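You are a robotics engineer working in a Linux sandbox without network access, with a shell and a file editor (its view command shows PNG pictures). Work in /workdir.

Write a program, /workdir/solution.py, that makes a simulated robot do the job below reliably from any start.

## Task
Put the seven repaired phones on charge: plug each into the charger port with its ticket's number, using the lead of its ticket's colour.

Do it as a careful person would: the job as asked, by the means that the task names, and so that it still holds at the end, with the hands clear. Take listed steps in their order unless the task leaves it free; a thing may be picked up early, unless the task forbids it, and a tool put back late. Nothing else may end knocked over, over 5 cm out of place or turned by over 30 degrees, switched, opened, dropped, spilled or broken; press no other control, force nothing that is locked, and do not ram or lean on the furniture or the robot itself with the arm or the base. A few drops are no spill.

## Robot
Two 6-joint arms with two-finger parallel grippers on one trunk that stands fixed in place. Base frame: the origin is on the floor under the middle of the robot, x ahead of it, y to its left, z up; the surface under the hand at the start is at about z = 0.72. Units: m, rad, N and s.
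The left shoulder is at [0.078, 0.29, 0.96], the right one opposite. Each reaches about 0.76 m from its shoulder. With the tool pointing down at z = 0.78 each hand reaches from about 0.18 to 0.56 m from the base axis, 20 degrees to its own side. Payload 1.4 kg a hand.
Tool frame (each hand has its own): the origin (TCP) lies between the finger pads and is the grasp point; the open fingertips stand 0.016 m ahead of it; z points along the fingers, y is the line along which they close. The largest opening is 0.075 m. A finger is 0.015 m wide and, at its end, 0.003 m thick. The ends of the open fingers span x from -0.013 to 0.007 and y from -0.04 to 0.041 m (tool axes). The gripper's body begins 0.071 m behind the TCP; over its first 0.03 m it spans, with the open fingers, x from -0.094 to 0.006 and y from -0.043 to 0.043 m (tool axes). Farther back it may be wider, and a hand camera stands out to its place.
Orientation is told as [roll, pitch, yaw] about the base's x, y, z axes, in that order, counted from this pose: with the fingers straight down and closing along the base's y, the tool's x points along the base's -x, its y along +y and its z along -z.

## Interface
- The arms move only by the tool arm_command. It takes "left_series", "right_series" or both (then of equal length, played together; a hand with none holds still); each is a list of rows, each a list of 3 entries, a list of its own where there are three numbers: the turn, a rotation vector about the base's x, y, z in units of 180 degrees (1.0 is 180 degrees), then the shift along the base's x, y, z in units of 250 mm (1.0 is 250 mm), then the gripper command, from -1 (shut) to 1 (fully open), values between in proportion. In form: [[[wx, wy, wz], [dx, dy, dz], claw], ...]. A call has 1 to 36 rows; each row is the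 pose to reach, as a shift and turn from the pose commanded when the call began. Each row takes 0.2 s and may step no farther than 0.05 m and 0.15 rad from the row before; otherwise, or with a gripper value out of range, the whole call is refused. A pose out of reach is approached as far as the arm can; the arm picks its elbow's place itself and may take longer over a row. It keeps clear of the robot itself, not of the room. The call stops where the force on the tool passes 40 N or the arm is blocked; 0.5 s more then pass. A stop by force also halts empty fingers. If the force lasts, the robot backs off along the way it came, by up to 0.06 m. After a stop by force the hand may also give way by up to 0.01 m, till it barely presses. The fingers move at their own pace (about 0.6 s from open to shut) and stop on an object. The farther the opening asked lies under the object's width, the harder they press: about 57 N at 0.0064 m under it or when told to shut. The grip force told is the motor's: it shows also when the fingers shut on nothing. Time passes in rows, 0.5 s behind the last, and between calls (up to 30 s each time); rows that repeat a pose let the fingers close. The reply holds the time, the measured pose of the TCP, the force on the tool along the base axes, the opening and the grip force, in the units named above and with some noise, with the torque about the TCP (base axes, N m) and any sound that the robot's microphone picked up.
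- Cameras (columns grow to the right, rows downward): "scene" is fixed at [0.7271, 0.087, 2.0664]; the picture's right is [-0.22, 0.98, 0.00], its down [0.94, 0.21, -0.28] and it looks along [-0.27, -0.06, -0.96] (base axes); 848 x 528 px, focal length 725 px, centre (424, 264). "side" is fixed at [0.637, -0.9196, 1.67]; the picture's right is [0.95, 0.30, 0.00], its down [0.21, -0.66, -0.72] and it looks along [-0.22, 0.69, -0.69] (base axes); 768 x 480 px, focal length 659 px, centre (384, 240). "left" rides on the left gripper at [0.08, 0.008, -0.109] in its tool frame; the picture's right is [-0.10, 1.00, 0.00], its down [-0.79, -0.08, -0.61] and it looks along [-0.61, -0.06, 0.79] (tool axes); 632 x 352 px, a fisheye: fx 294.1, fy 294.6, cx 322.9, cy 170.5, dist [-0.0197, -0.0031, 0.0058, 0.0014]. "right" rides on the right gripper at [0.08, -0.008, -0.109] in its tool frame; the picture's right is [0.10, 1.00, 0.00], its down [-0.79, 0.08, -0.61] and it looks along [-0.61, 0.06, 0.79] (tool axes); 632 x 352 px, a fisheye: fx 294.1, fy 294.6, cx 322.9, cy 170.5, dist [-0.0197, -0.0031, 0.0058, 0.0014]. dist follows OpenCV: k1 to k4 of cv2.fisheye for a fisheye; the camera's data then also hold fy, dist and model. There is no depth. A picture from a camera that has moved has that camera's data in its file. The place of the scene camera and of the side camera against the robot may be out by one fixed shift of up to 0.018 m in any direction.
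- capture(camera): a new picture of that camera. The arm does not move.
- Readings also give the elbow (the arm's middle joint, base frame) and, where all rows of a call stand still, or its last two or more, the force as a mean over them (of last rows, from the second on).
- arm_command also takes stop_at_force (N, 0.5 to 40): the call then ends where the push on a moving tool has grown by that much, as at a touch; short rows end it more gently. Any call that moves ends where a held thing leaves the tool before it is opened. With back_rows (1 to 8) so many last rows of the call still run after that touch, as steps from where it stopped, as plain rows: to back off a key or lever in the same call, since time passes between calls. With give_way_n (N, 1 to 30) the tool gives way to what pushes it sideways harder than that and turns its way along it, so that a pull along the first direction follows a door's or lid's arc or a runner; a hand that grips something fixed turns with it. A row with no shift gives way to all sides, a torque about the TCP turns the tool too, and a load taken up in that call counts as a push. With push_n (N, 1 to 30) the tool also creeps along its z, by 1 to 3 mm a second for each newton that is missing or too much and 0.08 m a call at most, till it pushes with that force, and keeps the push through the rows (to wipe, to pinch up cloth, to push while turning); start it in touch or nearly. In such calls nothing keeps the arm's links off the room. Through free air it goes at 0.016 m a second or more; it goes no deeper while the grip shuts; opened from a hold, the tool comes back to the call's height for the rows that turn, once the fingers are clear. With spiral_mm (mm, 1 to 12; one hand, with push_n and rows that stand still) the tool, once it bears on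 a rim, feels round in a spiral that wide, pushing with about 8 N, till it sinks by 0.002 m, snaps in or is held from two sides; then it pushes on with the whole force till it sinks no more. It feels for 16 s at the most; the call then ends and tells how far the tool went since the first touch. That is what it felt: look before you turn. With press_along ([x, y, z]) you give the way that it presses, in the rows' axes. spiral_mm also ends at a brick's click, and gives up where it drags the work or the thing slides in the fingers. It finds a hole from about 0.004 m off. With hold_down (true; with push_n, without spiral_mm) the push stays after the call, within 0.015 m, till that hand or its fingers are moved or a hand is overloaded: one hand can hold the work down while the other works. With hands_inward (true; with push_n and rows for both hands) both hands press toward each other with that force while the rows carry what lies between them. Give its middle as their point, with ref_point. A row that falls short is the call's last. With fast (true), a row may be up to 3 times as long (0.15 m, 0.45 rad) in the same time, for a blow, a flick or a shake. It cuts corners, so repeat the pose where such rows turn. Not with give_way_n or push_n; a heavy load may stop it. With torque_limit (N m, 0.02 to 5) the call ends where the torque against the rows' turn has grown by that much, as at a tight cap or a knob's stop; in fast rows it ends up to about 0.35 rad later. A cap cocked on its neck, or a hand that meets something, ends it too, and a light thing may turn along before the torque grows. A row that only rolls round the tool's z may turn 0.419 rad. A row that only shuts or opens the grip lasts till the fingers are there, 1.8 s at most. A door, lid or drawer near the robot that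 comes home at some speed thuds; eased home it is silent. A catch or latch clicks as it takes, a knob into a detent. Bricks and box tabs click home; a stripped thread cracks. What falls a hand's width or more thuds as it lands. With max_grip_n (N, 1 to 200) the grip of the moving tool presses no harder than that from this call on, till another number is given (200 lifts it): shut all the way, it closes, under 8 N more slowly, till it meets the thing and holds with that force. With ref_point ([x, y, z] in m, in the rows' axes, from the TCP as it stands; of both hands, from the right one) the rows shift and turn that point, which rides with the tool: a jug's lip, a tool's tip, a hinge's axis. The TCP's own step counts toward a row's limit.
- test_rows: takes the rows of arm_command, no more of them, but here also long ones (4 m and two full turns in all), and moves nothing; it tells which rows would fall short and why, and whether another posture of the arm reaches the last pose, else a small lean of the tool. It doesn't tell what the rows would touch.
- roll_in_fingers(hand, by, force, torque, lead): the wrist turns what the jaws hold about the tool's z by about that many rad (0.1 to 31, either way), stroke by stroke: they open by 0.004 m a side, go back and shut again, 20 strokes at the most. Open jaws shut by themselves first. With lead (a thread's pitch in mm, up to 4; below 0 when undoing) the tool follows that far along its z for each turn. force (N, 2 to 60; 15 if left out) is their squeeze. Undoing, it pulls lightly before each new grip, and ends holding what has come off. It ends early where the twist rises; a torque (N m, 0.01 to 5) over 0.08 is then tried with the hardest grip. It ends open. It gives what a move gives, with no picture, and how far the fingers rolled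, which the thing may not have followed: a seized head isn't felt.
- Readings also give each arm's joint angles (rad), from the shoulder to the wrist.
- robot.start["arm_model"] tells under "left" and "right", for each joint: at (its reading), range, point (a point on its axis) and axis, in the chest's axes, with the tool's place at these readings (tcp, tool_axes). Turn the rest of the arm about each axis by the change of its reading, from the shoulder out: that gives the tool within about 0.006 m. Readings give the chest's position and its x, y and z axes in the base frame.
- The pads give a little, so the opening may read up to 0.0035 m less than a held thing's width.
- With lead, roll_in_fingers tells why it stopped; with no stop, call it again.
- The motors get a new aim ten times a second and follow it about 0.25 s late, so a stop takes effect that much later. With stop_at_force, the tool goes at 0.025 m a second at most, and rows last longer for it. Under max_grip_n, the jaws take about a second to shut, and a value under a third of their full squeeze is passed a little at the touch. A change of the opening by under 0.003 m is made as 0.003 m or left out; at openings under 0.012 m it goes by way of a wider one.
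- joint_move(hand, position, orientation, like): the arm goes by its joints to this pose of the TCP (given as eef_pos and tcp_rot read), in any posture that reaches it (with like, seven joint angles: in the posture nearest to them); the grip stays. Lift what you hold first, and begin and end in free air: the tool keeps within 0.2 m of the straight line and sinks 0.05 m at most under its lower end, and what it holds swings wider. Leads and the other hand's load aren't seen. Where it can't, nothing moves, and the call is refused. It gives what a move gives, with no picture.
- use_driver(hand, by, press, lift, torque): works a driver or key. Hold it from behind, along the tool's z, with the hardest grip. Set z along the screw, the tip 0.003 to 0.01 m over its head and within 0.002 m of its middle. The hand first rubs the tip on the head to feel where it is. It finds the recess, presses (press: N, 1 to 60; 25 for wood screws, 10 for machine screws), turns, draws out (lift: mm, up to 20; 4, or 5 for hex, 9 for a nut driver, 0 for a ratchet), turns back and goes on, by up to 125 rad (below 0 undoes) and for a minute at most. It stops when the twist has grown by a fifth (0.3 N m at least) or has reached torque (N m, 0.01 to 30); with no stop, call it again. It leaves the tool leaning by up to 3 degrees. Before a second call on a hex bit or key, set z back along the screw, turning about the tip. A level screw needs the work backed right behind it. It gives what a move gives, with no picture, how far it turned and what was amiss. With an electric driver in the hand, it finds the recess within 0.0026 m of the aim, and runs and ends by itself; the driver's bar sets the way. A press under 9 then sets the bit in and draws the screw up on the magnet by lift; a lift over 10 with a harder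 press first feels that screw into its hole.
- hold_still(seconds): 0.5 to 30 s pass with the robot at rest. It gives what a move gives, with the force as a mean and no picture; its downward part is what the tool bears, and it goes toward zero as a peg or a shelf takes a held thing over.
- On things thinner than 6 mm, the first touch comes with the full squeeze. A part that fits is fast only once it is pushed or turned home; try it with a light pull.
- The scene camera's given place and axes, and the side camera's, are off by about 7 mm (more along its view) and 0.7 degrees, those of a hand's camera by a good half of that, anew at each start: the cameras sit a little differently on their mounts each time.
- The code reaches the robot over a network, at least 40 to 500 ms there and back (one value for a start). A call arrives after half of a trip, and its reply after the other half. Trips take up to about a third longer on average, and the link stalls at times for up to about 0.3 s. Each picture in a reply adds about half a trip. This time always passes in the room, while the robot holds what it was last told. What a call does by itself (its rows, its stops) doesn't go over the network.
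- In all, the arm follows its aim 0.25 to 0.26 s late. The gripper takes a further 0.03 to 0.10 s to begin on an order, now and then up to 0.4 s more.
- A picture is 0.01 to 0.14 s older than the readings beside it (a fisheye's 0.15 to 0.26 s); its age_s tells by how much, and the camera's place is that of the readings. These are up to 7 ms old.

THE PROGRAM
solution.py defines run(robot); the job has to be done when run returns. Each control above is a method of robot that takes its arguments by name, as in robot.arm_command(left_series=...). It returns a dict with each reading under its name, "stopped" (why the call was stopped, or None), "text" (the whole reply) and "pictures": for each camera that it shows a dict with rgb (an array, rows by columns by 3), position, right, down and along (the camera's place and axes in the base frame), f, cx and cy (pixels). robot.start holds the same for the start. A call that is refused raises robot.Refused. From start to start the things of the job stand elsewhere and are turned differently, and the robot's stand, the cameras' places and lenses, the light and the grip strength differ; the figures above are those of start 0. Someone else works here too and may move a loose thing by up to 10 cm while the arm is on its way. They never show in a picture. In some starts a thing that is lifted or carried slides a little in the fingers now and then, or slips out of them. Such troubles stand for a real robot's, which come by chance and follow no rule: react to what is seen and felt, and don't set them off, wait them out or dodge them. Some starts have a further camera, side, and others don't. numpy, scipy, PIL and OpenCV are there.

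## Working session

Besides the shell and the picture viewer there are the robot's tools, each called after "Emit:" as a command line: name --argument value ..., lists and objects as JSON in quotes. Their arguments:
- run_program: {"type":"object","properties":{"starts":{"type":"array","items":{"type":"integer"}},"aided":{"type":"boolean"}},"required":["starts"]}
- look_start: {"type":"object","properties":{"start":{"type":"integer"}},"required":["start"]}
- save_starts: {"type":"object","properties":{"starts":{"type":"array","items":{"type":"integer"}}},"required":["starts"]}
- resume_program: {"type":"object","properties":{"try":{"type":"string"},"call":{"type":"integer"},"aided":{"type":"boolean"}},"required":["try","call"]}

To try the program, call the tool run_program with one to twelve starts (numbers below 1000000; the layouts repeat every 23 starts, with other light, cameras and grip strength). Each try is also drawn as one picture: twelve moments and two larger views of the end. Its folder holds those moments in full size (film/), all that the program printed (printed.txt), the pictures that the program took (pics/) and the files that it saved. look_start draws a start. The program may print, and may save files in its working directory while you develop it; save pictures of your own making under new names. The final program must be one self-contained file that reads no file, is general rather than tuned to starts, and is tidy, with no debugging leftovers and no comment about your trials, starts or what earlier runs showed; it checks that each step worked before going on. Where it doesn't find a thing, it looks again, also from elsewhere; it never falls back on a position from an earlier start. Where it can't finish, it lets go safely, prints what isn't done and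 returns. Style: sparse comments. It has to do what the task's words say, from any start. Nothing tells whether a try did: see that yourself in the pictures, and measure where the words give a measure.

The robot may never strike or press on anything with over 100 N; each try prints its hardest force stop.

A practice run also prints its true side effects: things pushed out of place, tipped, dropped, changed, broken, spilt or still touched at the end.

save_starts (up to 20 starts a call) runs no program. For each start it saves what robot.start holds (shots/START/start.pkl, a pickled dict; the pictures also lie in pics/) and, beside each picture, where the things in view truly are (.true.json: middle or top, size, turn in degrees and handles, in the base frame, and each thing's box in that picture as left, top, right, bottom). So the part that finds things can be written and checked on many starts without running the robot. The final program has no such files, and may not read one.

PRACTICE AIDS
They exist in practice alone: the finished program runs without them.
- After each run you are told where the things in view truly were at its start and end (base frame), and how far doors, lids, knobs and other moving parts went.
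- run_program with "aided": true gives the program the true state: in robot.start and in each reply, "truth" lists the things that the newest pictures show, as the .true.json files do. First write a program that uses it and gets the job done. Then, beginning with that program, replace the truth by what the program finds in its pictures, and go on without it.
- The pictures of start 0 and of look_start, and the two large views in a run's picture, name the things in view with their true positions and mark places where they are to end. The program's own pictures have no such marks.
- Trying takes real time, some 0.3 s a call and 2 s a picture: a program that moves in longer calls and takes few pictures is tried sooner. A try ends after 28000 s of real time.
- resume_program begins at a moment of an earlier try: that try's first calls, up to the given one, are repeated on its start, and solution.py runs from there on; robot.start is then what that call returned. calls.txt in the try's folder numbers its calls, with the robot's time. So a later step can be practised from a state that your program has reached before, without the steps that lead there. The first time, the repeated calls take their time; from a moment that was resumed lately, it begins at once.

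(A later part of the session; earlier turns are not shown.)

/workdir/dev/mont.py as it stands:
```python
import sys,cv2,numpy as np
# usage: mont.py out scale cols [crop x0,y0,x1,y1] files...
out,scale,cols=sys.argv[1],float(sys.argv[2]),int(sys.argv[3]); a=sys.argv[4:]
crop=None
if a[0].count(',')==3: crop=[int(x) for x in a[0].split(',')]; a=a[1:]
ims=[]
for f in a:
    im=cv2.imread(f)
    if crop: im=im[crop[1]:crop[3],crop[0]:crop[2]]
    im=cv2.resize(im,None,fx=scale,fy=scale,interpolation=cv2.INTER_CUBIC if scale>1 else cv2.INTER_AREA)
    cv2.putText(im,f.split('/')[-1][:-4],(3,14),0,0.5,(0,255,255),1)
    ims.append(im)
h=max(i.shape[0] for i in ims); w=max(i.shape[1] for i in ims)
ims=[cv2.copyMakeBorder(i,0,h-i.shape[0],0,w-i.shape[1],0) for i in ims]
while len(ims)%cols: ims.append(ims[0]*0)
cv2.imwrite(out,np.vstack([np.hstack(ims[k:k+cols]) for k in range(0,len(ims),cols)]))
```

Emit:
run_program --starts '[0,1,2,3,4,5,6,7,8,9,10,11]' --aided true

```text
start 0: the program ran to its end; ended at 36 s after 30 calls; force stops 0; side effects: none; picture: runs/011_start0/film.png
truly, at the start (base frame, m): green lead middle [0.288, 0.076, 0.723]; wide green plug middle [0.422, 0.114, 0.724], turned -84.0 degrees; narrow green plug middle [0.404, 0.071, 0.723], turned -79.0 degrees; red lead middle [0.22, 0.374, 0.722]; wide red plug middle [0.358, 0.35, 0.724], turned -112.0 degrees; narrow red plug middle [0.318, 0.309, 0.724], turned -98.0 degrees; white lead middle [0.3, -0.048, 0.723]; wide white plug middle [0.419, -0.081, 0.724], turned -115.0 degrees; narrow white plug middle [0.407, -0.126, 0.723], turned -119.0 degrees; purple lead middle [0.265, -0.359, 0.722]; wide purple plug middle [0.383, -0.308, 0.724], turned -77.0 degrees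; narrow purple plug middle [0.394, -0.355, 0.723], turned -77.0 degrees; yellow lead middle [0.309, -0.175, 0.722]; wide yellow plug middle [0.438, -0.183, 0.724], turned -104.0 degrees; narrow yellow plug middle [0.426, -0.229, 0.723], turned -104.0 degrees; blue lead middle [0.286, 0.268, 0.723]
truly, at the end (base frame, m): green lead middle [0.288, 0.076, 0.723]; wide green plug middle [0.422, 0.114, 0.724], turned -84.0 degrees; narrow green plug middle [0.404, 0.071, 0.723], turned -79.0 degrees; red lead middle [0.22, 0.374, 0.722]; wide red plug middle [0.358, 0.35, 0.724], turned -112.0 degrees; narrow red plug middle [0.318, 0.309, 0.724], turned -98.0 degrees; white lead middle [0.3, -0.048, 0.723]; wide white plug middle [0.419, -0.081, 0.724], turned -115.0 degrees; narrow white plug middle [0.407, -0.126, 0.723], turned -119.0 degrees; purple lead middle [0.265, -0.359, 0.722]; wide purple plug middle [0.383, -0.308, 0.724], turned -77.0 degrees; narrow purple plug middle [0.394, -0.355, 0.723], turned -77.0 degrees; yellow lead middle [0.309, -0.175, 0.722]; wide yellow plug middle [0.438, -0.183, 0.724], turned -104.0 degrees; narrow yellow plug middle [0.426, -0.229, 0.723], turned -104.0 degrees; blue lead middle [0.286, 0.268, 0.723]
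cap  left ['left'] real 1.5
cap  right ['right'] real 1.5
cap  left ['left'] real 1.5
cap  left ['left'] real 2.0
cap  left ['left'] real 2.4
cap  left ['left'] real 1.9
cap  left ['left'] real 2.4
cap  left ['left'] real 2.0
cap  right ['right'] real 1.1
cap  right ['right'] real 1.5
cap  right ['right'] real 1.6
cap  right ['right'] real 1.8
cap  right ['right'] real 1.2
cap  right ['right'] real 1.1

start 1: the program ran to its end; ended at 43 s after 30 calls; force stops 0; side effects: none; picture: runs/011_start1/film.png
truly, at the start (base frame, m): green lead middle [0.2, 0.175, 0.722]; wide green plug middle [0.321, 0.22, 0.724], turned -80.0 degrees; narrow green plug middle [0.327, 0.178, 0.724], turned -74.0 degrees; red lead middle [0.153, 0.412, 0.721]; wide red plug middle [0.277, 0.448, 0.724], turned -84.0 degrees; narrow red plug middle [0.281, 0.4, 0.723], turned -84.0 degrees; white lead middle [0.224, -0.042, 0.722]; wide white plug middle [0.351, -0.021, 0.724], turned -91.0 degrees; narrow white plug middle [0.35, -0.069, 0.723], turned -91.0 degrees; purple lead middle [0.186, -0.318, 0.722]; wide purple plug middle [0.284, -0.235, 0.724], turned -61.0 degrees; narrow purple plug middle [0.308, -0.277, 0.723], turned -61.0 degrees; yellow lead middle [0.242, -0.166, 0.722]; wide yellow plug middle [0.371, -0.168, 0.724], turned -102.0 degrees; narrow yellow plug middle [0.361, -0.215, 0.723], turned -102.0 degrees; blue lead middle [0.256, 0.3, 0.722]
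truly, at the end (base frame, m): green lead middle [0.2, 0.175, 0.722]; wide green plug middle [0.321, 0.22, 0.724], turned -80.0 degrees; narrow green plug middle [0.327, 0.178, 0.724], turned -74.0 degrees; red lead middle [0.153, 0.412, 0.721]; wide red plug middle [0.277, 0.448, 0.724], turned -84.0 degrees; narrow red plug middle [0.281, 0.4, 0.723], turned -84.0 degrees; white lead middle [0.224, -0.042, 0.722]; wide white plug middle [0.351, -0.021, 0.724], turned -91.0 degrees; narrow white plug middle [0.35, -0.069, 0.723], turned -91.0 degrees; purple lead middle [0.186, -0.318, 0.722]; wide purple plug middle [0.284, -0.235, 0.724], turned -61.0 degrees; narrow purple plug middle [0.308, -0.277, 0.723], turned -61.0 degrees; yellow lead middle [0.242, -0.166, 0.722]; wide yellow plug middle [0.371, -0.168, 0.724], turned -102.0 degrees; narrow yellow plug middle [0.361, -0.215, 0.723], turned -102.0 degrees; blue lead middle [0.256, 0.3, 0.722]
cap  left ['left'] real 2.2
cap  right ['right'] real 1.7
cap  left ['left'] real 2.3
cap  left ['left'] real 1.9
cap  left ['left'] real 2.5
cap  left ['left'] real 1.9
cap  left ['left'] real 1.3
cap  left ['left'] real 1.0
cap  right ['right'] real 1.7
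cap  right ['right'] real 1.6
cap  right ['right'] real 2.1
cap  right ['right'] real 2.0
cap  right ['right'] real 1.7
cap  right ['right'] real 1.3

start 2: the program ran to its end; ended at 46 s after 30 calls; force stops 0; side effects: none; picture: runs/011_start2/film.png
truly, at the start (base frame, m): green lead middle [0.339, 0.097, 0.723]; wide green plug middle [0.447, 0.168, 0.724], turned -68.0 degrees; narrow green plug middle [0.465, 0.123, 0.723], turned -67.0 degrees; red lead middle [0.317, 0.309, 0.722]; wide red plug middle [0.421, 0.385, 0.724], turned -65.0 degrees; narrow red plug middle [0.442, 0.342, 0.723], turned -66.0 degrees; white lead middle [0.352, -0.051, 0.723]; wide white plug middle [0.472, -0.067, 0.724], turned -110.0 degrees; narrow white plug middle [0.472, -0.116, 0.723], turned -111.0 degrees; purple lead middle [0.373, -0.338, 0.722]; wide purple plug middle [0.49, -0.284, 0.724], turned -76.0 degrees; narrow purple plug middle [0.502, -0.331, 0.723], turned -76.0 degrees; yellow lead middle [0.368, -0.213, 0.722]; wide yellow plug middle [0.488, -0.166, 0.724], turned -79.0 degrees; narrow yellow plug middle [0.497, -0.214, 0.723], turned -80.0 degrees; blue lead middle [0.323, 0.277, 0.723]
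truly, at the end (base frame, m): green lead middle [0.339, 0.097, 0.723]; wide green plug middle [0.447, 0.168, 0.724], turned -68.0 degrees; narrow green plug middle [0.465, 0.123, 0.723], turned -67.0 degrees; red lead middle [0.317, 0.309, 0.722]; wide red plug middle [0.421, 0.385, 0.724], turned -65.0 degrees; narrow red plug middle [0.442, 0.342, 0.723], turned -66.0 degrees; white lead middle [0.352, -0.051, 0.723]; wide white plug middle [0.472, -0.067, 0.724], turned -110.0 degrees; narrow white plug middle [0.472, -0.116, 0.723], turned -111.0 degrees; purple lead middle [0.373, -0.338, 0.722]; wide purple plug middle [0.49, -0.284, 0.724], turned -76.0 degrees; narrow purple plug middle [0.502, -0.331, 0.723], turned -76.0 degrees; yellow lead middle [0.368, -0.213, 0.722]; wide yellow plug middle [0.488, -0.166, 0.724], turned -79.0 degrees; narrow yellow plug middle [0.497, -0.214, 0.723], turned -80.0 degrees; blue lead middle [0.323, 0.277, 0.723]
cap  left ['left'] real 2.6
cap  right ['right'] real 1.8
cap  left ['left'] real 1.8
cap  left ['left'] real 1.6
cap  left ['left'] real 2.1
cap  left ['left'] real 1.3
cap  left ['left'] real 1.6
cap  left ['left'] real 1.3
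cap  right ['right'] real 0.9
cap  right ['right'] real 1.2
cap  right ['right'] real 1.8
cap  right ['right'] real 1.7
cap  right ['right'] real 2.1
cap  right ['right'] real 1.7

start 3: the program ran to its end; ended at 34 s after 30 calls; force stops 0; side effects: none; picture: runs/011_start3/film.png
truly, at the start (base frame, m): green lead middle [0.246, 0.122, 0.724]; wide green plug middle [0.379, 0.13, 0.724], turned -88.0 degrees; narrow green plug middle [0.365, 0.086, 0.723], turned -98.0 degrees; red lead middle [0.196, 0.37, 0.722]; wide red plug middle [0.323, 0.343, 0.724], turned -113.0 degrees; narrow red plug middle [0.304, 0.299, 0.723], turned -113.0 degrees; white lead middle [0.211, -0.098, 0.723]; wide white plug middle [0.343, -0.079, 0.724], turned -90.0 degrees; narrow white plug middle [0.332, -0.125, 0.723], turned -96.0 degrees; purple lead middle [0.263, -0.416, 0.722]; wide purple plug middle [0.385, -0.373, 0.724], turned -81.0 degrees; narrow purple plug middle [0.392, -0.421, 0.723], turned -81.0 degrees; yellow lead middle [0.21, -0.186, 0.723]; wide yellow plug middle [0.337, -0.19, 0.724], turned -100.0 degrees; narrow yellow plug middle [0.329, -0.237, 0.723], turned -100.0 degrees; blue lead middle [0.256, 0.146, 0.723]
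truly, at the end (base frame, m): green lead middle [0.246, 0.122, 0.724]; wide green plug middle [0.379, 0.13, 0.724], turned -88.0 degrees; narrow green plug middle [0.365, 0.086, 0.723], turned -98.0 degrees; red lead middle [0.196, 0.37, 0.722]; wide red plug middle [0.323, 0.343, 0.724], turned -113.0 degrees; narrow red plug middle [0.304, 0.299, 0.723], turned -113.0 degrees; white lead middle [0.211, -0.098, 0.723]; wide white plug middle [0.343, -0.079, 0.724], turned -90.0 degrees; narrow white plug middle [0.332, -0.125, 0.723], turned -96.0 degrees; purple lead middle [0.263, -0.416, 0.722]; wide purple plug middle [0.385, -0.373, 0.724], turned -81.0 degrees; narrow purple plug middle [0.392, -0.421, 0.723], turned -81.0 degrees; yellow lead middle [0.21, -0.186, 0.723]; wide yellow plug middle [0.337, -0.19, 0.724], turned -100.0 degrees; narrow yellow plug middle [0.329, -0.237, 0.723], turned -100.0 degrees; blue lead middle [0.256, 0.146, 0.723]
cap  left ['left'] real 1.4
cap  right ['right'] real 1.3
cap  left ['left'] real 0.9
cap  left ['left'] real 1.3
cap  left ['left'] real 1.9
cap  left ['left'] real 1.9
cap  left ['left'] real 1.8
cap  left ['left'] real 1.5
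cap  right ['right'] real 1.1
cap  right ['right'] real 1.0
cap  right ['right'] real 1.1
cap  right ['right'] real 1.1
cap  right ['right'] real 1.0
cap  right ['right'] real 1.0

start 4: the program ran to its end; ended at 30 s after 30 calls; force stops 0; side effects: none; picture: runs/011_start4/film.png
truly, at the start (base frame, m): green lead middle [0.277, 0.012, 0.722]; wide green plug middle [0.395, 0.063, 0.724], turned -78.0 degrees; narrow green plug middle [0.406, 0.016, 0.723], turned -78.0 degrees; red lead middle [0.326, 0.251, 0.722]; wide red plug middle [0.424, 0.335, 0.724], turned -60.0 degrees; narrow red plug middle [0.448, 0.293, 0.723], turned -60.0 degrees; white lead middle [0.269, -0.229, 0.723]; wide white plug middle [0.395, -0.17, 0.724], turned -76.0 degrees; narrow white plug middle [0.388, -0.228, 0.724], turned -71.0 degrees; purple lead middle [0.291, -0.456, 0.722]; wide purple plug middle [0.415, -0.421, 0.724], turned -85.0 degrees; narrow purple plug middle [0.42, -0.468, 0.723], turned -85.0 degrees; yellow lead middle [0.315, -0.306, 0.723]; wide yellow plug middle [0.436, -0.266, 0.724], turned -80.0 degrees; narrow yellow plug middle [0.445, -0.314, 0.723], turned -83.0 degrees; blue lead middle [0.287, 0.127, 0.722]
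truly, at the end (base frame, m): green lead middle [0.277, 0.012, 0.722]; wide green plug middle [0.395, 0.063, 0.724], turned -78.0 degrees; narrow green plug middle [0.406, 0.016, 0.723], turned -78.0 degrees; red lead middle [0.326, 0.251, 0.722]; wide red plug middle [0.424, 0.335, 0.724], turned -60.0 degrees; narrow red plug middle [0.448, 0.293, 0.723], turned -60.0 degrees; white lead middle [0.269, -0.229, 0.723]; wide white plug middle [0.395, -0.17, 0.724], turned -76.0 degrees; narrow white plug middle [0.388, -0.228, 0.724], turned -71.0 degrees; purple lead middle [0.291, -0.456, 0.722]; wide purple plug middle [0.415, -0.421, 0.724], turned -85.0 degrees; narrow purple plug middle [0.42, -0.468, 0.723], turned -85.0 degrees; yellow lead middle [0.315, -0.306, 0.723]; wide yellow plug middle [0.436, -0.266, 0.724], turned -80.0 degrees; narrow yellow plug middle [0.445, -0.314, 0.723], turned -83.0 degrees; blue lead middle [0.287, 0.127, 0.722]
cap  left ['left'] real 1.1
cap  right ['right'] real 1.5
cap  left ['left'] real 0.8
cap  left ['left'] real 1.2
cap  left ['left'] real 1.3
cap  left ['left'] real 1.1
cap  left ['left'] real 1.1
cap  left ['left'] real 1.1
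cap  right ['right'] real 1.8
cap  right ['right'] real 1.2
cap  right ['right'] real 1.4
cap  right ['right'] real 1.9
cap  right ['right'] real 1.6
cap  right ['right'] real 1.6

start 5: the program ran to its end; ended at 38 s after 30 calls; force stops 0; side effects: none; picture: runs/011_start5/film.png
truly, at the start (base frame, m): green lead middle [0.233, 0.157, 0.722]; wide green plug middle [0.354, 0.2, 0.724], turned -81.0 degrees; narrow green plug middle [0.362, 0.153, 0.723], turned -81.0 degrees; red lead middle [0.233, 0.454, 0.722]; wide red plug middle [0.361, 0.446, 0.724], turned -104.0 degrees; narrow red plug middle [0.35, 0.4, 0.723], turned -104.0 degrees; white lead middle [0.278, -0.059, 0.722]; wide white plug middle [0.387, 0.011, 0.724], turned -68.0 degrees; narrow white plug middle [0.405, -0.033, 0.723], turned -68.0 degrees; purple lead middle [0.294, -0.245, 0.723]; wide purple plug middle [0.416, -0.207, 0.724], turned -84.0 degrees; narrow purple plug middle [0.424, -0.255, 0.723], turned -84.0 degrees; yellow lead middle [0.274, -0.161, 0.723]; wide yellow plug middle [0.394, -0.098, 0.724], turned -72.0 degrees; narrow yellow plug middle [0.397, -0.149, 0.723], turned -73.0 degrees; blue lead middle [0.31, 0.309, 0.722]
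truly, at the end (base frame, m): green lead middle [0.233, 0.157, 0.722]; wide green plug middle [0.354, 0.2, 0.724], turned -81.0 degrees; narrow green plug middle [0.362, 0.153, 0.723], turned -81.0 degrees; red lead middle [0.233, 0.454, 0.722]; wide red plug middle [0.361, 0.446, 0.724], turned -104.0 degrees; narrow red plug middle [0.35, 0.4, 0.723], turned -104.0 degrees; white lead middle [0.278, -0.059, 0.722]; wide white plug middle [0.387, 0.011, 0.724], turned -68.0 degrees; narrow white plug middle [0.405, -0.033, 0.723], turned -68.0 degrees; purple lead middle [0.294, -0.245, 0.723]; wide purple plug middle [0.416, -0.207, 0.724], turned -84.0 degrees; narrow purple plug middle [0.424, -0.255, 0.723], turned -84.0 degrees; yellow lead middle [0.274, -0.161, 0.723]; wide yellow plug middle [0.394, -0.098, 0.724], turned -72.0 degrees; narrow yellow plug middle [0.397, -0.149, 0.723], turned -73.0 degrees; blue lead middle [0.31, 0.309, 0.722]
cap  left ['left'] real 1.5
cap  right ['right'] real 1.4
cap  left ['left'] real 1.3
cap  left ['left'] real 1.6
cap  left ['left'] real 2.2
cap  left ['left'] real 2.0
cap  left ['left'] real 2.0
cap  left ['left'] real 1.5
cap  right ['right'] real 1.1
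cap  right ['right'] real 0.9
cap  right ['right'] real 0.9
cap  right ['right'] real 1.1
cap  right ['right'] real 1.0
cap  right ['right'] real 1.1

start 6: the program ran to its end; ended at 37 s after 30 calls; force stops 0; side effects: none; picture: runs/011_start6/film.png
truly, at the start (base frame, m): green lead middle [0.331, -0.053, 0.722]; wide green plug middle [0.438, 0.018, 0.724], turned -65.0 degrees; narrow green plug middle [0.454, -0.019, 0.723], turned -73.0 degrees; red lead middle [0.351, 0.241, 0.723]; wide red plug middle [0.475, 0.271, 0.724], turned -89.0 degrees; narrow red plug middle [0.481, 0.222, 0.724], turned -90.0 degrees; white lead middle [0.3, -0.245, 0.723]; wide white plug middle [0.427, -0.206, 0.724], turned -81.0 degrees; narrow white plug middle [0.424, -0.25, 0.723], turned -84.0 degrees; purple lead middle [0.336, -0.487, 0.722]; wide purple plug middle [0.45, -0.425, 0.724], turned -72.0 degrees; narrow purple plug middle [0.464, -0.471, 0.723], turned -72.0 degrees; yellow lead middle [0.359, -0.317, 0.723]; wide yellow plug middle [0.488, -0.322, 0.724], turned -104.0 degrees; narrow yellow plug middle [0.478, -0.369, 0.723], turned -104.0 degrees; blue lead middle [0.38, 0.216, 0.724]
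truly, at the end (base frame, m): green lead middle [0.331, -0.053, 0.722]; wide green plug middle [0.438, 0.018, 0.724], turned -65.0 degrees; narrow green plug middle [0.454, -0.019, 0.723], turned -73.0 degrees; red lead middle [0.351, 0.241, 0.723]; wide red plug middle [0.475, 0.271, 0.724], turned -89.0 degrees; narrow red plug middle [0.481, 0.222, 0.724], turned -90.0 degrees; white lead middle [0.3, -0.245, 0.723]; wide white plug middle [0.427, -0.206, 0.724], turned -81.0 degrees; narrow white plug middle [0.424, -0.25, 0.723], turned -84.0 degrees; purple lead middle [0.336, -0.487, 0.722]; wide purple plug middle [0.45, -0.425, 0.724], turned -72.0 degrees; narrow purple plug middle [0.464, -0.471, 0.723], turned -72.0 degrees; yellow lead middle [0.359, -0.317, 0.723]; wide yellow plug middle [0.488, -0.322, 0.724], turned -104.0 degrees; narrow yellow plug middle [0.478, -0.369, 0.723], turned -104.0 degrees; blue lead middle [0.38, 0.216, 0.724]
cap  left ['left'] real 1.8
cap  right ['right'] real 1.0
cap  left ['left'] real 1.1
cap  left ['left'] real 1.3
cap  left ['left'] real 1.6
cap  left ['left'] real 1.2
cap  left ['left'] real 1.6
cap  left ['left'] real 1.6
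cap  right ['right'] real 2.0
cap  right ['right'] real 2.1
cap  right ['right'] real 1.6
cap  right ['right'] real 1.9
cap  right ['right'] real 2.0
cap  right ['right'] real 2.0

start 7: the program ran to its end; ended at 32 s after 30 calls; force stops 0; side effects: none; picture: runs/011_start7/film.png
truly, at the start (base frame, m): green lead middle [0.36, 0.05, 0.722]; wide green plug middle [0.482, 0.093, 0.724], turned -82.0 degrees; narrow green plug middle [0.49, 0.045, 0.723], turned -82.0 degrees; red lead middle [0.358, 0.295, 0.722]; wide red plug middle [0.485, 0.277, 0.724], turned -109.0 degrees; narrow red plug middle [0.47, 0.232, 0.723], turned -109.0 degrees; white lead middle [0.376, -0.251, 0.724]; wide white plug middle [0.473, -0.166, 0.724], turned -57.0 degrees; narrow white plug middle [0.498, -0.207, 0.723], turned -58.0 degrees; purple lead middle [0.369, -0.386, 0.724]; wide purple plug middle [0.485, -0.434, 0.724], turned -123.0 degrees; narrow purple plug middle [0.464, -0.478, 0.723], turned -121.0 degrees; yellow lead middle [0.344, -0.365, 0.724]; wide yellow plug middle [0.458, -0.309, 0.724], turned -78.0 degrees; narrow yellow plug middle [0.475, -0.354, 0.724], turned -77.0 degrees; blue lead middle [0.294, 0.13, 0.722]
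truly, at the end (base frame, m): green lead middle [0.36, 0.05, 0.722]; wide green plug middle [0.482, 0.093, 0.724], turned -82.0 degrees; narrow green plug middle [0.49, 0.045, 0.723], turned -82.0 degrees; red lead middle [0.358, 0.295, 0.722]; wide red plug middle [0.485, 0.277, 0.724], turned -109.0 degrees; narrow red plug middle [0.47, 0.232, 0.723], turned -109.0 degrees; white lead middle [0.376, -0.251, 0.724]; wide white plug middle [0.473, -0.166, 0.724], turned -57.0 degrees; narrow white plug middle [0.498, -0.207, 0.723], turned -58.0 degrees; purple lead middle [0.369, -0.386, 0.724]; wide purple plug middle [0.485, -0.434, 0.724], turned -123.0 degrees; narrow purple plug middle [0.464, -0.478, 0.723], turned -121.0 degrees; yellow lead middle [0.344, -0.365, 0.724]; wide yellow plug middle [0.458, -0.309, 0.724], turned -78.0 degrees; narrow yellow plug middle [0.475, -0.354, 0.724], turned -77.0 degrees; blue lead middle [0.294, 0.13, 0.722]
cap  left ['left'] real 1.2
cap  right ['right'] real 1.4
cap  left ['left'] real 0.9
cap  left ['left'] real 1.4
cap  left ['left'] real 2.0
cap  left ['left'] real 1.5
cap  left ['left'] real 1.7
cap  left ['left'] real 1.0
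cap  right ['right'] real 1.1
cap  right ['right'] real 1.0
cap  right ['right'] real 0.9
cap  right ['right'] real 1.0
cap  right ['right'] real 1.0
cap  right ['right'] real 1.1

start 8: the program ran to its end; ended at 31 s after 30 calls; force stops 0; side effects: none; picture: runs/011_start8/film.png
truly, at the start (base frame, m): green lead middle [0.288, 0.057, 0.723]; wide green plug middle [0.383, 0.138, 0.724], turned -69.0 degrees; narrow green plug middle [0.414, 0.097, 0.724], turned -60.0 degrees; red lead middle [0.279, 0.42, 0.722]; wide red plug middle [0.406, 0.397, 0.724], turned -111.0 degrees; narrow red plug middle [0.389, 0.352, 0.723], turned -111.0 degrees; white lead middle [0.344, -0.088, 0.722]; wide white plug middle [0.469, -0.059, 0.724], turned -88.0 degrees; narrow white plug middle [0.471, -0.107, 0.723], turned -88.0 degrees; purple lead middle [0.336, -0.37, 0.722]; wide purple plug middle [0.446, -0.302, 0.724], turned -69.0 degrees; narrow purple plug middle [0.463, -0.347, 0.723], turned -69.0 degrees; yellow lead middle [0.348, -0.236, 0.722]; wide yellow plug middle [0.449, -0.156, 0.724], turned -62.0 degrees; narrow yellow plug middle [0.471, -0.198, 0.723], turned -62.0 degrees; blue lead middle [0.331, 0.278, 0.722]
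truly, at the end (base frame, m): green lead middle [0.288, 0.057, 0.723]; wide green plug middle [0.383, 0.138, 0.724], turned -69.0 degrees; narrow green plug middle [0.414, 0.097, 0.724], turned -60.0 degrees; red lead middle [0.279, 0.42, 0.722]; wide red plug middle [0.406, 0.397, 0.724], turned -111.0 degrees; narrow red plug middle [0.389, 0.352, 0.723], turned -111.0 degrees; white lead middle [0.344, -0.088, 0.722]; wide white plug middle [0.469, -0.059, 0.724], turned -88.0 degrees; narrow white plug middle [0.471, -0.107, 0.723], turned -88.0 degrees; purple lead middle [0.336, -0.37, 0.722]; wide purple plug middle [0.446, -0.302, 0.724], turned -69.0 degrees; narrow purple plug middle [0.463, -0.347, 0.723], turned -69.0 degrees; yellow lead middle [0.348, -0.236, 0.722]; wide yellow plug middle [0.449, -0.156, 0.724], turned -62.0 degrees; narrow yellow plug middle [0.471, -0.198, 0.723], turned -62.0 degrees; blue lead middle [0.331, 0.278, 0.722]
cap  left ['left'] real 1.7
cap  right ['right'] real 1.5
cap  left ['left'] real 1.4
cap  left ['left'] real 1.6
cap  left ['left'] real 1.8
cap  left ['left'] real 0.9
cap  left ['left'] real 1.2
cap  left ['left'] real 1.3
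cap  right ['right'] real 1.1
cap  right ['right'] real 0.9
cap  right ['right'] real 0.9
cap  right ['right'] real 1.0
cap  right ['right'] real 0.9
cap  right ['right'] real 1.1

start 9: the program ran to its end; ended at 33 s after 30 calls; force stops 0; side effects: none; picture: runs/011_start9/film.png
truly, at the start (base frame, m): green lead middle [0.234, 0.104, 0.723]; wide green plug middle [0.342, 0.154, 0.725], turned -90.0 degrees; narrow green plug middle [0.371, 0.108, 0.724], turned -76.0 degrees; red lead middle [0.185, 0.407, 0.722]; wide red plug middle [0.314, 0.407, 0.724], turned -101.0 degrees; narrow red plug middle [0.305, 0.359, 0.723], turned -101.0 degrees; white lead middle [0.255, -0.158, 0.722]; wide white plug middle [0.361, -0.085, 0.724], turned -67.0 degrees; narrow white plug middle [0.38, -0.129, 0.723], turned -67.0 degrees; purple lead middle [0.253, -0.28, 0.723]; wide purple plug middle [0.379, -0.251, 0.724], turned -86.0 degrees; narrow purple plug middle [0.38, -0.299, 0.723], turned -90.0 degrees; yellow lead middle [0.239, -0.227, 0.724]; wide yellow plug middle [0.364, -0.174, 0.724], turned -72.0 degrees; narrow yellow plug middle [0.361, -0.222, 0.723], turned -81.0 degrees; blue lead middle [0.24, 0.183, 0.723]
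truly, at the end (base frame, m): green lead middle [0.234, 0.104, 0.723]; wide green plug middle [0.342, 0.154, 0.725], turned -90.0 degrees; narrow green plug middle [0.371, 0.108, 0.724], turned -76.0 degrees; red lead middle [0.185, 0.407, 0.722]; wide red plug middle [0.314, 0.407, 0.724], turned -101.0 degrees; narrow red plug middle [0.305, 0.359, 0.723], turned -101.0 degrees; white lead middle [0.255, -0.158, 0.722]; wide white plug middle [0.361, -0.085, 0.724], turned -67.0 degrees; narrow white plug middle [0.38, -0.129, 0.723], turned -67.0 degrees; purple lead middle [0.253, -0.28, 0.723]; wide purple plug middle [0.379, -0.251, 0.724], turned -86.0 degrees; narrow purple plug middle [0.38, -0.299, 0.723], turned -90.0 degrees; yellow lead middle [0.239, -0.227, 0.724]; wide yellow plug middle [0.364, -0.174, 0.724], turned -72.0 degrees; narrow yellow plug middle [0.361, -0.222, 0.723], turned -81.0 degrees; blue lead middle [0.24, 0.183, 0.723]
cap  left ['left'] real 1.6
cap  right ['right'] real 0.9
cap  left ['left'] real 1.0
cap  left ['left'] real 1.1
cap  left ['left'] real 1.5
cap  left ['left'] real 1.2
cap  left ['left'] real 1.4
cap  left ['left'] real 1.7
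cap  right ['right'] real 1.7
cap  right ['right'] real 2.4
cap  right ['right'] real 1.9
cap  right ['right'] real 2.1
cap  right ['right'] real 2.0
cap  right ['right'] real 1.9

start 10: the program ran to its end; ended at 39 s after 30 calls; force stops 0; side effects: none; picture: runs/011_start10/film.png
truly, at the start (base frame, m): green lead middle [0.302, 0.093, 0.722]; wide green plug middle [0.425, 0.134, 0.724], turned -82.0 degrees; narrow green plug middle [0.431, 0.087, 0.723], turned -82.0 degrees; red lead middle [0.303, 0.311, 0.723]; wide red plug middle [0.41, 0.381, 0.724], turned -62.0 degrees; narrow red plug middle [0.43, 0.337, 0.723], turned -71.0 degrees; white lead middle [0.283, -0.123, 0.723]; wide white plug middle [0.402, -0.076, 0.725], turned -79.0 degrees; narrow white plug middle [0.413, -0.122, 0.723], turned -80.0 degrees; purple lead middle [0.323, -0.291, 0.722]; wide purple plug middle [0.452, -0.299, 0.724], turned -104.0 degrees; narrow purple plug middle [0.441, -0.346, 0.723], turned -104.0 degrees; yellow lead middle [0.273, -0.158, 0.723]; wide yellow plug middle [0.403, -0.177, 0.724], turned -100.0 degrees; narrow yellow plug middle [0.383, -0.219, 0.723], turned -108.0 degrees; blue lead middle [0.285, 0.229, 0.722]
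truly, at the end (base frame, m): green lead middle [0.302, 0.093, 0.722]; wide green plug middle [0.425, 0.134, 0.724], turned -82.0 degrees; narrow green plug middle [0.431, 0.087, 0.723], turned -82.0 degrees; red lead middle [0.303, 0.311, 0.723]; wide red plug middle [0.41, 0.381, 0.724], turned -62.0 degrees; narrow red plug middle [0.43, 0.337, 0.723], turned -71.0 degrees; white lead middle [0.283, -0.123, 0.723]; wide white plug middle [0.402, -0.076, 0.725], turned -79.0 degrees; narrow white plug middle [0.413, -0.122, 0.723], turned -80.0 degrees; purple lead middle [0.323, -0.291, 0.722]; wide purple plug middle [0.452, -0.299, 0.724], turned -104.0 degrees; narrow purple plug middle [0.441, -0.346, 0.723], turned -104.0 degrees; yellow lead middle [0.273, -0.158, 0.723]; wide yellow plug middle [0.403, -0.177, 0.724], turned -100.0 degrees; narrow yellow plug middle [0.383, -0.219, 0.723], turned -108.0 degrees; blue lead middle [0.285, 0.229, 0.722]
cap  left ['left'] real 1.5
cap  right ['right'] real 1.5
cap  left ['left'] real 1.8
cap  left ['left'] real 1.9
cap  left ['left'] real 2.5
cap  left ['left'] real 2.1
cap  left ['left'] real 2.0
cap  left ['left'] real 1.5
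cap  right ['right'] real 1.9
cap  right ['right'] real 1.6
cap  right ['right'] real 1.3
cap  right ['right'] real 1.2
cap  right ['right'] real 1.1
cap  right ['right'] real 1.3

start 11: the program ran to its end; ended at 38 s after 30 calls; force stops 0; side effects: none; picture: runs/011_start11/film.png
truly, at the start (base frame, m): green lead middle [0.333, 0.106, 0.724]; wide green plug middle [0.459, 0.097, 0.724], turned -107.0 degrees; narrow green plug middle [0.451, 0.048, 0.723], turned -105.0 degrees; red lead middle [0.307, 0.245, 0.722]; wide red plug middle [0.406, 0.328, 0.724], turned -60.0 degrees; narrow red plug middle [0.43, 0.286, 0.723], turned -60.0 degrees; white lead middle [0.368, -0.052, 0.723]; wide white plug middle [0.495, -0.097, 0.724], turned -120.0 degrees; narrow white plug middle [0.461, -0.133, 0.724], turned -118.0 degrees; purple lead middle [0.33, -0.365, 0.722]; wide purple plug middle [0.459, -0.369, 0.724], turned -102.0 degrees; narrow purple plug middle [0.449, -0.416, 0.723], turned -102.0 degrees; yellow lead middle [0.349, -0.199, 0.722]; wide yellow plug middle [0.477, -0.209, 0.724], turned -105.0 degrees; narrow yellow plug middle [0.465, -0.256, 0.723], turned -106.0 degrees; blue lead middle [0.292, 0.124, 0.723]
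truly, at the end (base frame, m): green lead middle [0.333, 0.106, 0.724]; wide green plug middle [0.459, 0.097, 0.724], turned -107.0 degrees; narrow green plug middle [0.451, 0.048, 0.723], turned -105.0 degrees; red lead middle [0.307, 0.245, 0.722]; wide red plug middle [0.406, 0.328, 0.724], turned -60.0 degrees; narrow red plug middle [0.43, 0.286, 0.723], turned -60.0 degrees; white lead middle [0.368, -0.052, 0.723]; wide white plug middle [0.495, -0.097, 0.724], turned -120.0 degrees; narrow white plug middle [0.461, -0.133, 0.724], turned -118.0 degrees; purple lead middle [0.33, -0.365, 0.722]; wide purple plug middle [0.459, -0.369, 0.724], turned -102.0 degrees; narrow purple plug middle [0.449, -0.416, 0.723], turned -102.0 degrees; yellow lead middle [0.349, -0.199, 0.722]; wide yellow plug middle [0.477, -0.209, 0.724], turned -105.0 degrees; narrow yellow plug middle [0.465, -0.256, 0.723], turned -106.0 degrees; blue lead middle [0.292, 0.124, 0.723]
cap  left ['left'] real 2.2
cap  right ['right'] real 1.0
cap  left ['left'] real 1.0
cap  left ['left'] real 1.3
cap  left ['left'] real 1.3
cap  left ['left'] real 1.2
cap  left ['left'] real 1.6
cap  left ['left'] real 1.5
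cap  right ['right'] real 1.6
cap  right ['right'] real 1.8
cap  right ['right'] real 1.9
cap  right ['right'] real 1.8
cap  right ['right'] real 2.1
cap  right ['right'] real 1.8
```

```bash
cd /workdir; python3 dev/mont.py v/a.png 1 3 $(ls runs/011_start7/pics/*_left.png runs/011_start7/pics/*_right.png | grep -v 000_ | sort | head -9) runs/011_start{1,4,9}/pics/002_left.png runs/011_start{1,4,9}/pics/004_right.png
```

```text
[ WARN:0@0.155] global loadsave.cpp:275 findDecoder imread_('runs/011_start1/pics/004_right.png'): can't open/read file: check file path/integrity
Traceback (most recent call last):
  File "/workdir/dev/mont.py", line 10, in <module>
    im=cv2.resize(im,None,fx=scale,fy=scale,interpolation=cv2.INTER_CUBIC if scale>1 else cv2.INTER_AREA)
cv2.error: OpenCV(4.12.0) /io/opencv/modules/imgproc/src/resize.cpp:4208: error: (-215:Assertion failed) !ssize.empty() in function 'resize'
```

View /workdir/v/a.png

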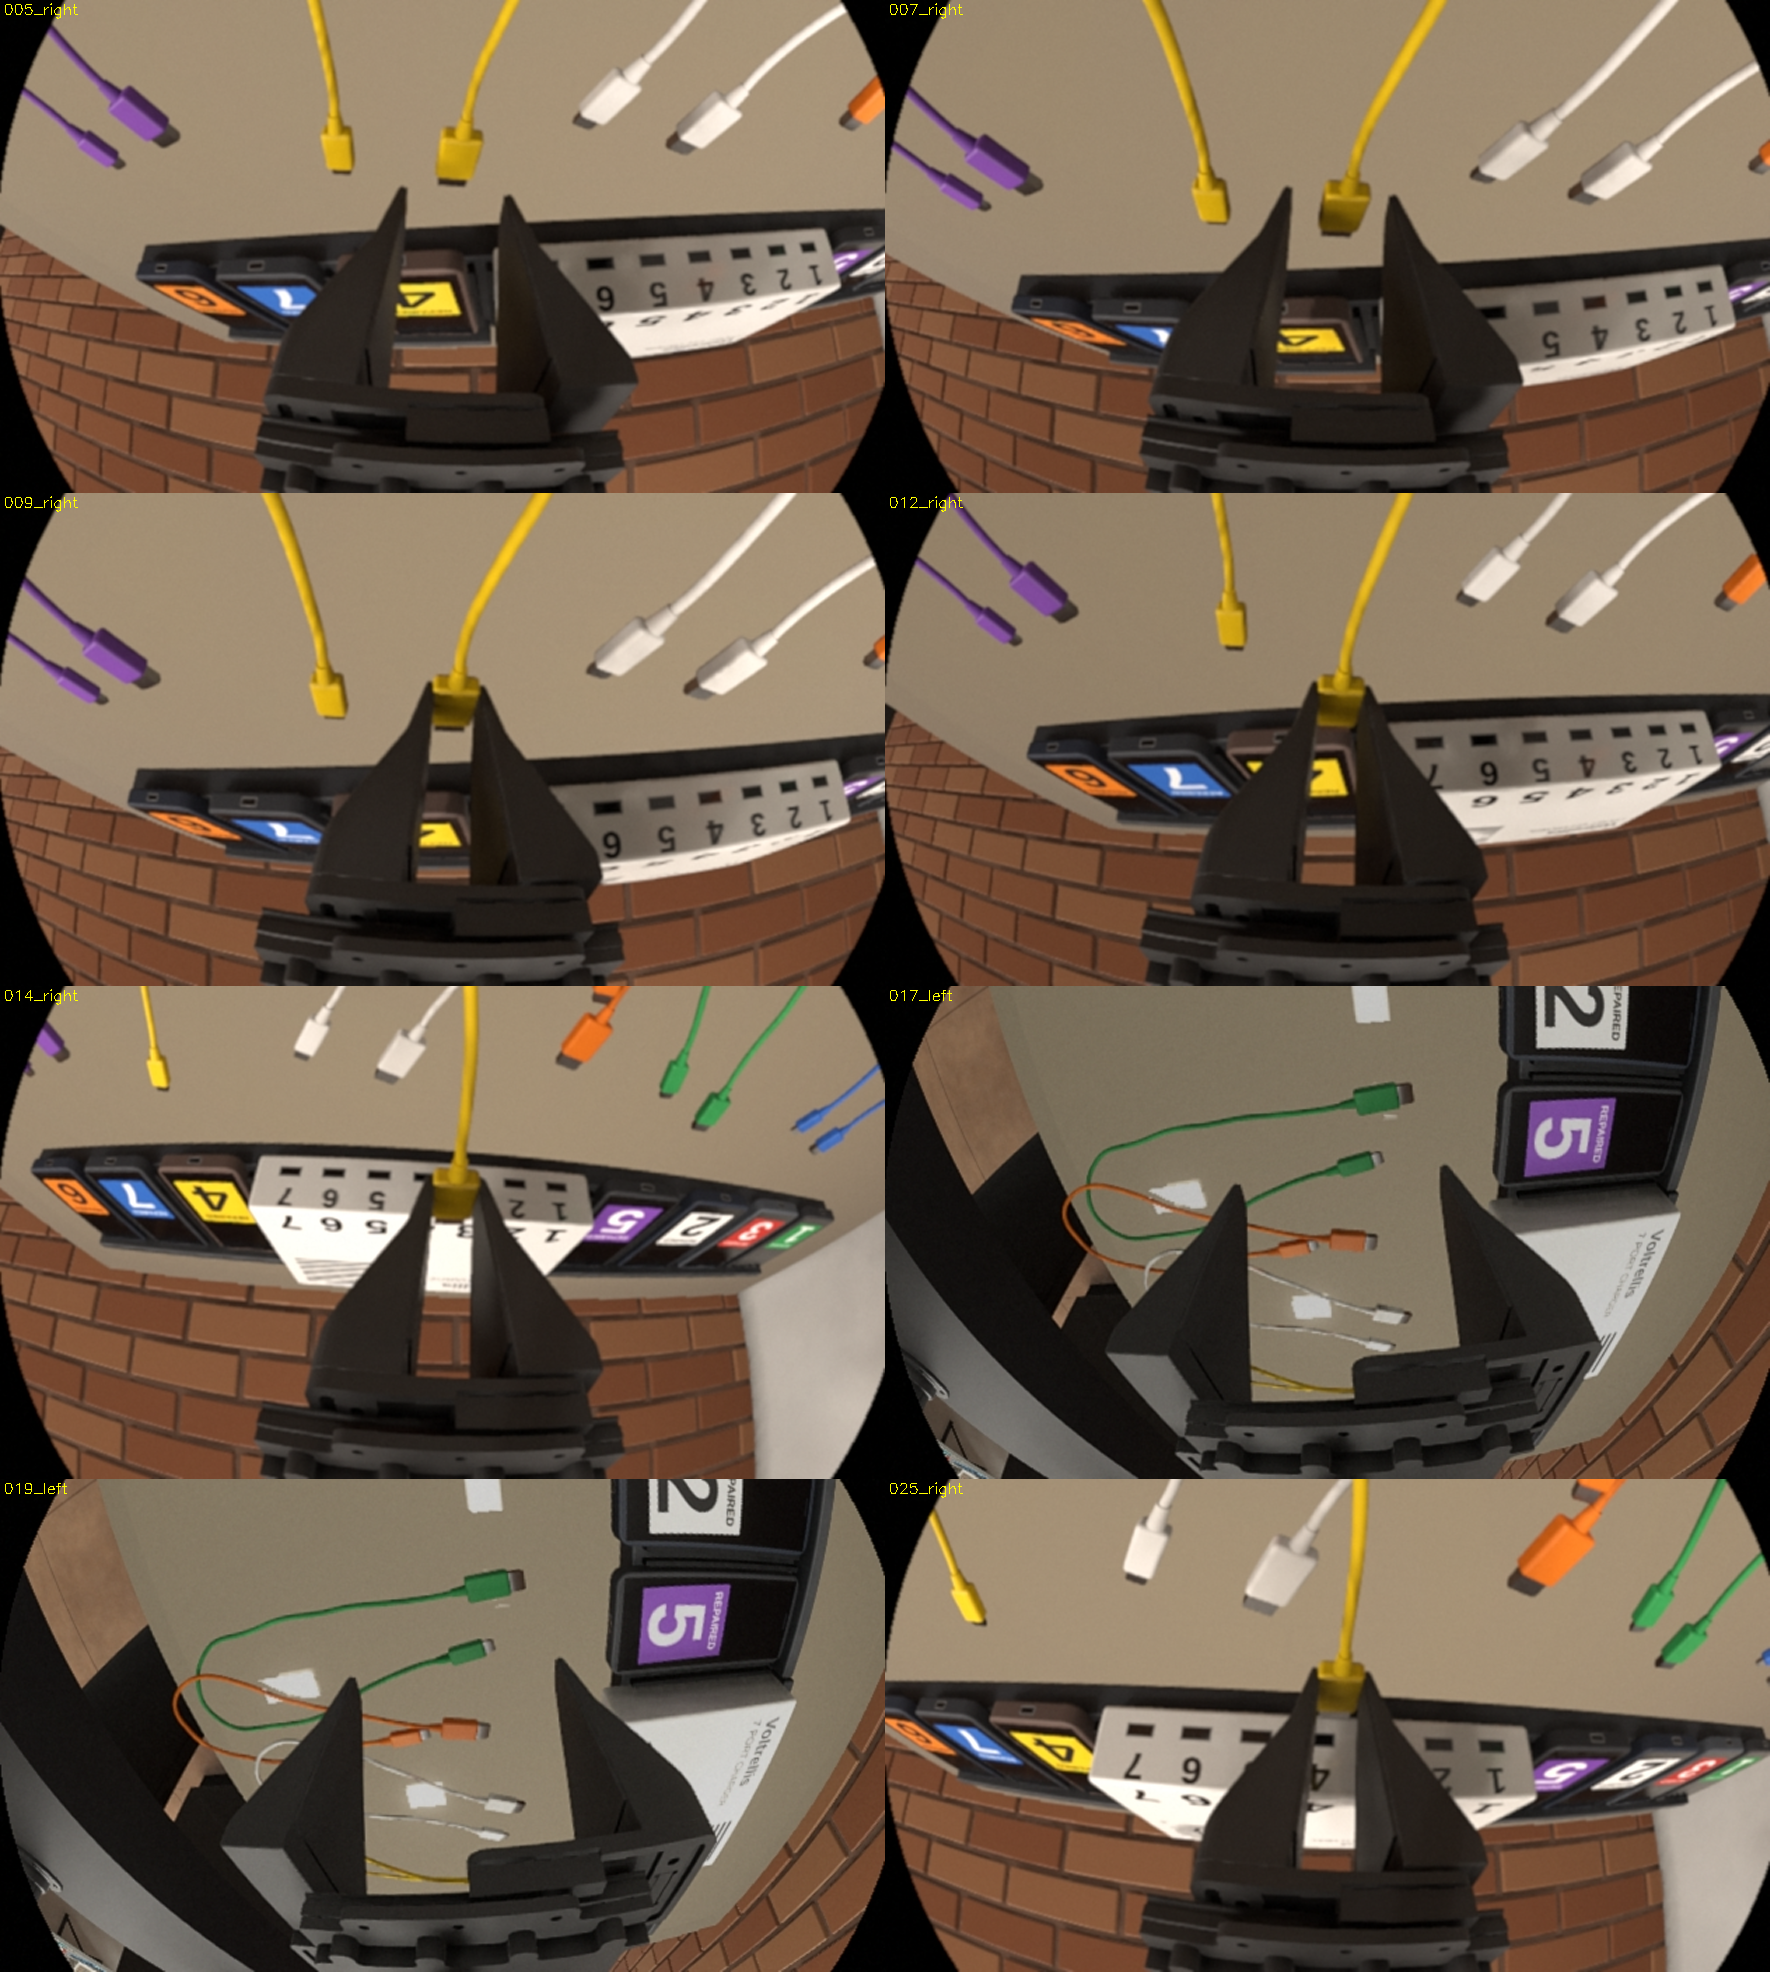

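```bash
cd /workdir; ls runs/011_start7/pics/*.png | xargs -n1 basename | tr '\n' ' '; python3 dev/mont.py v/b.png 1 3 $(ls runs/011_start7/pics/*_left.png runs/011_start7/pics/*_right.png | grep -v 000_ | sort | head -9) $(for s in 1 4 9; do ls runs/011_start$s/pics/*_left.png | sed -n 2p; done) $(for s in 1 4 9; do ls runs/011_start$s/pics/*_right.png | sed -n 2p; done)
```

```text
000_left.png 000_right.png 000_scene.png 000_side.png 002_left.png 004_right.png 008_left.png 010_left.png 013_left.png 015_left.png 017_left.png 020_left.png 024_right.png 026_right.png 028_right.png 031_right.png 033_right.png 035_right.png 
```

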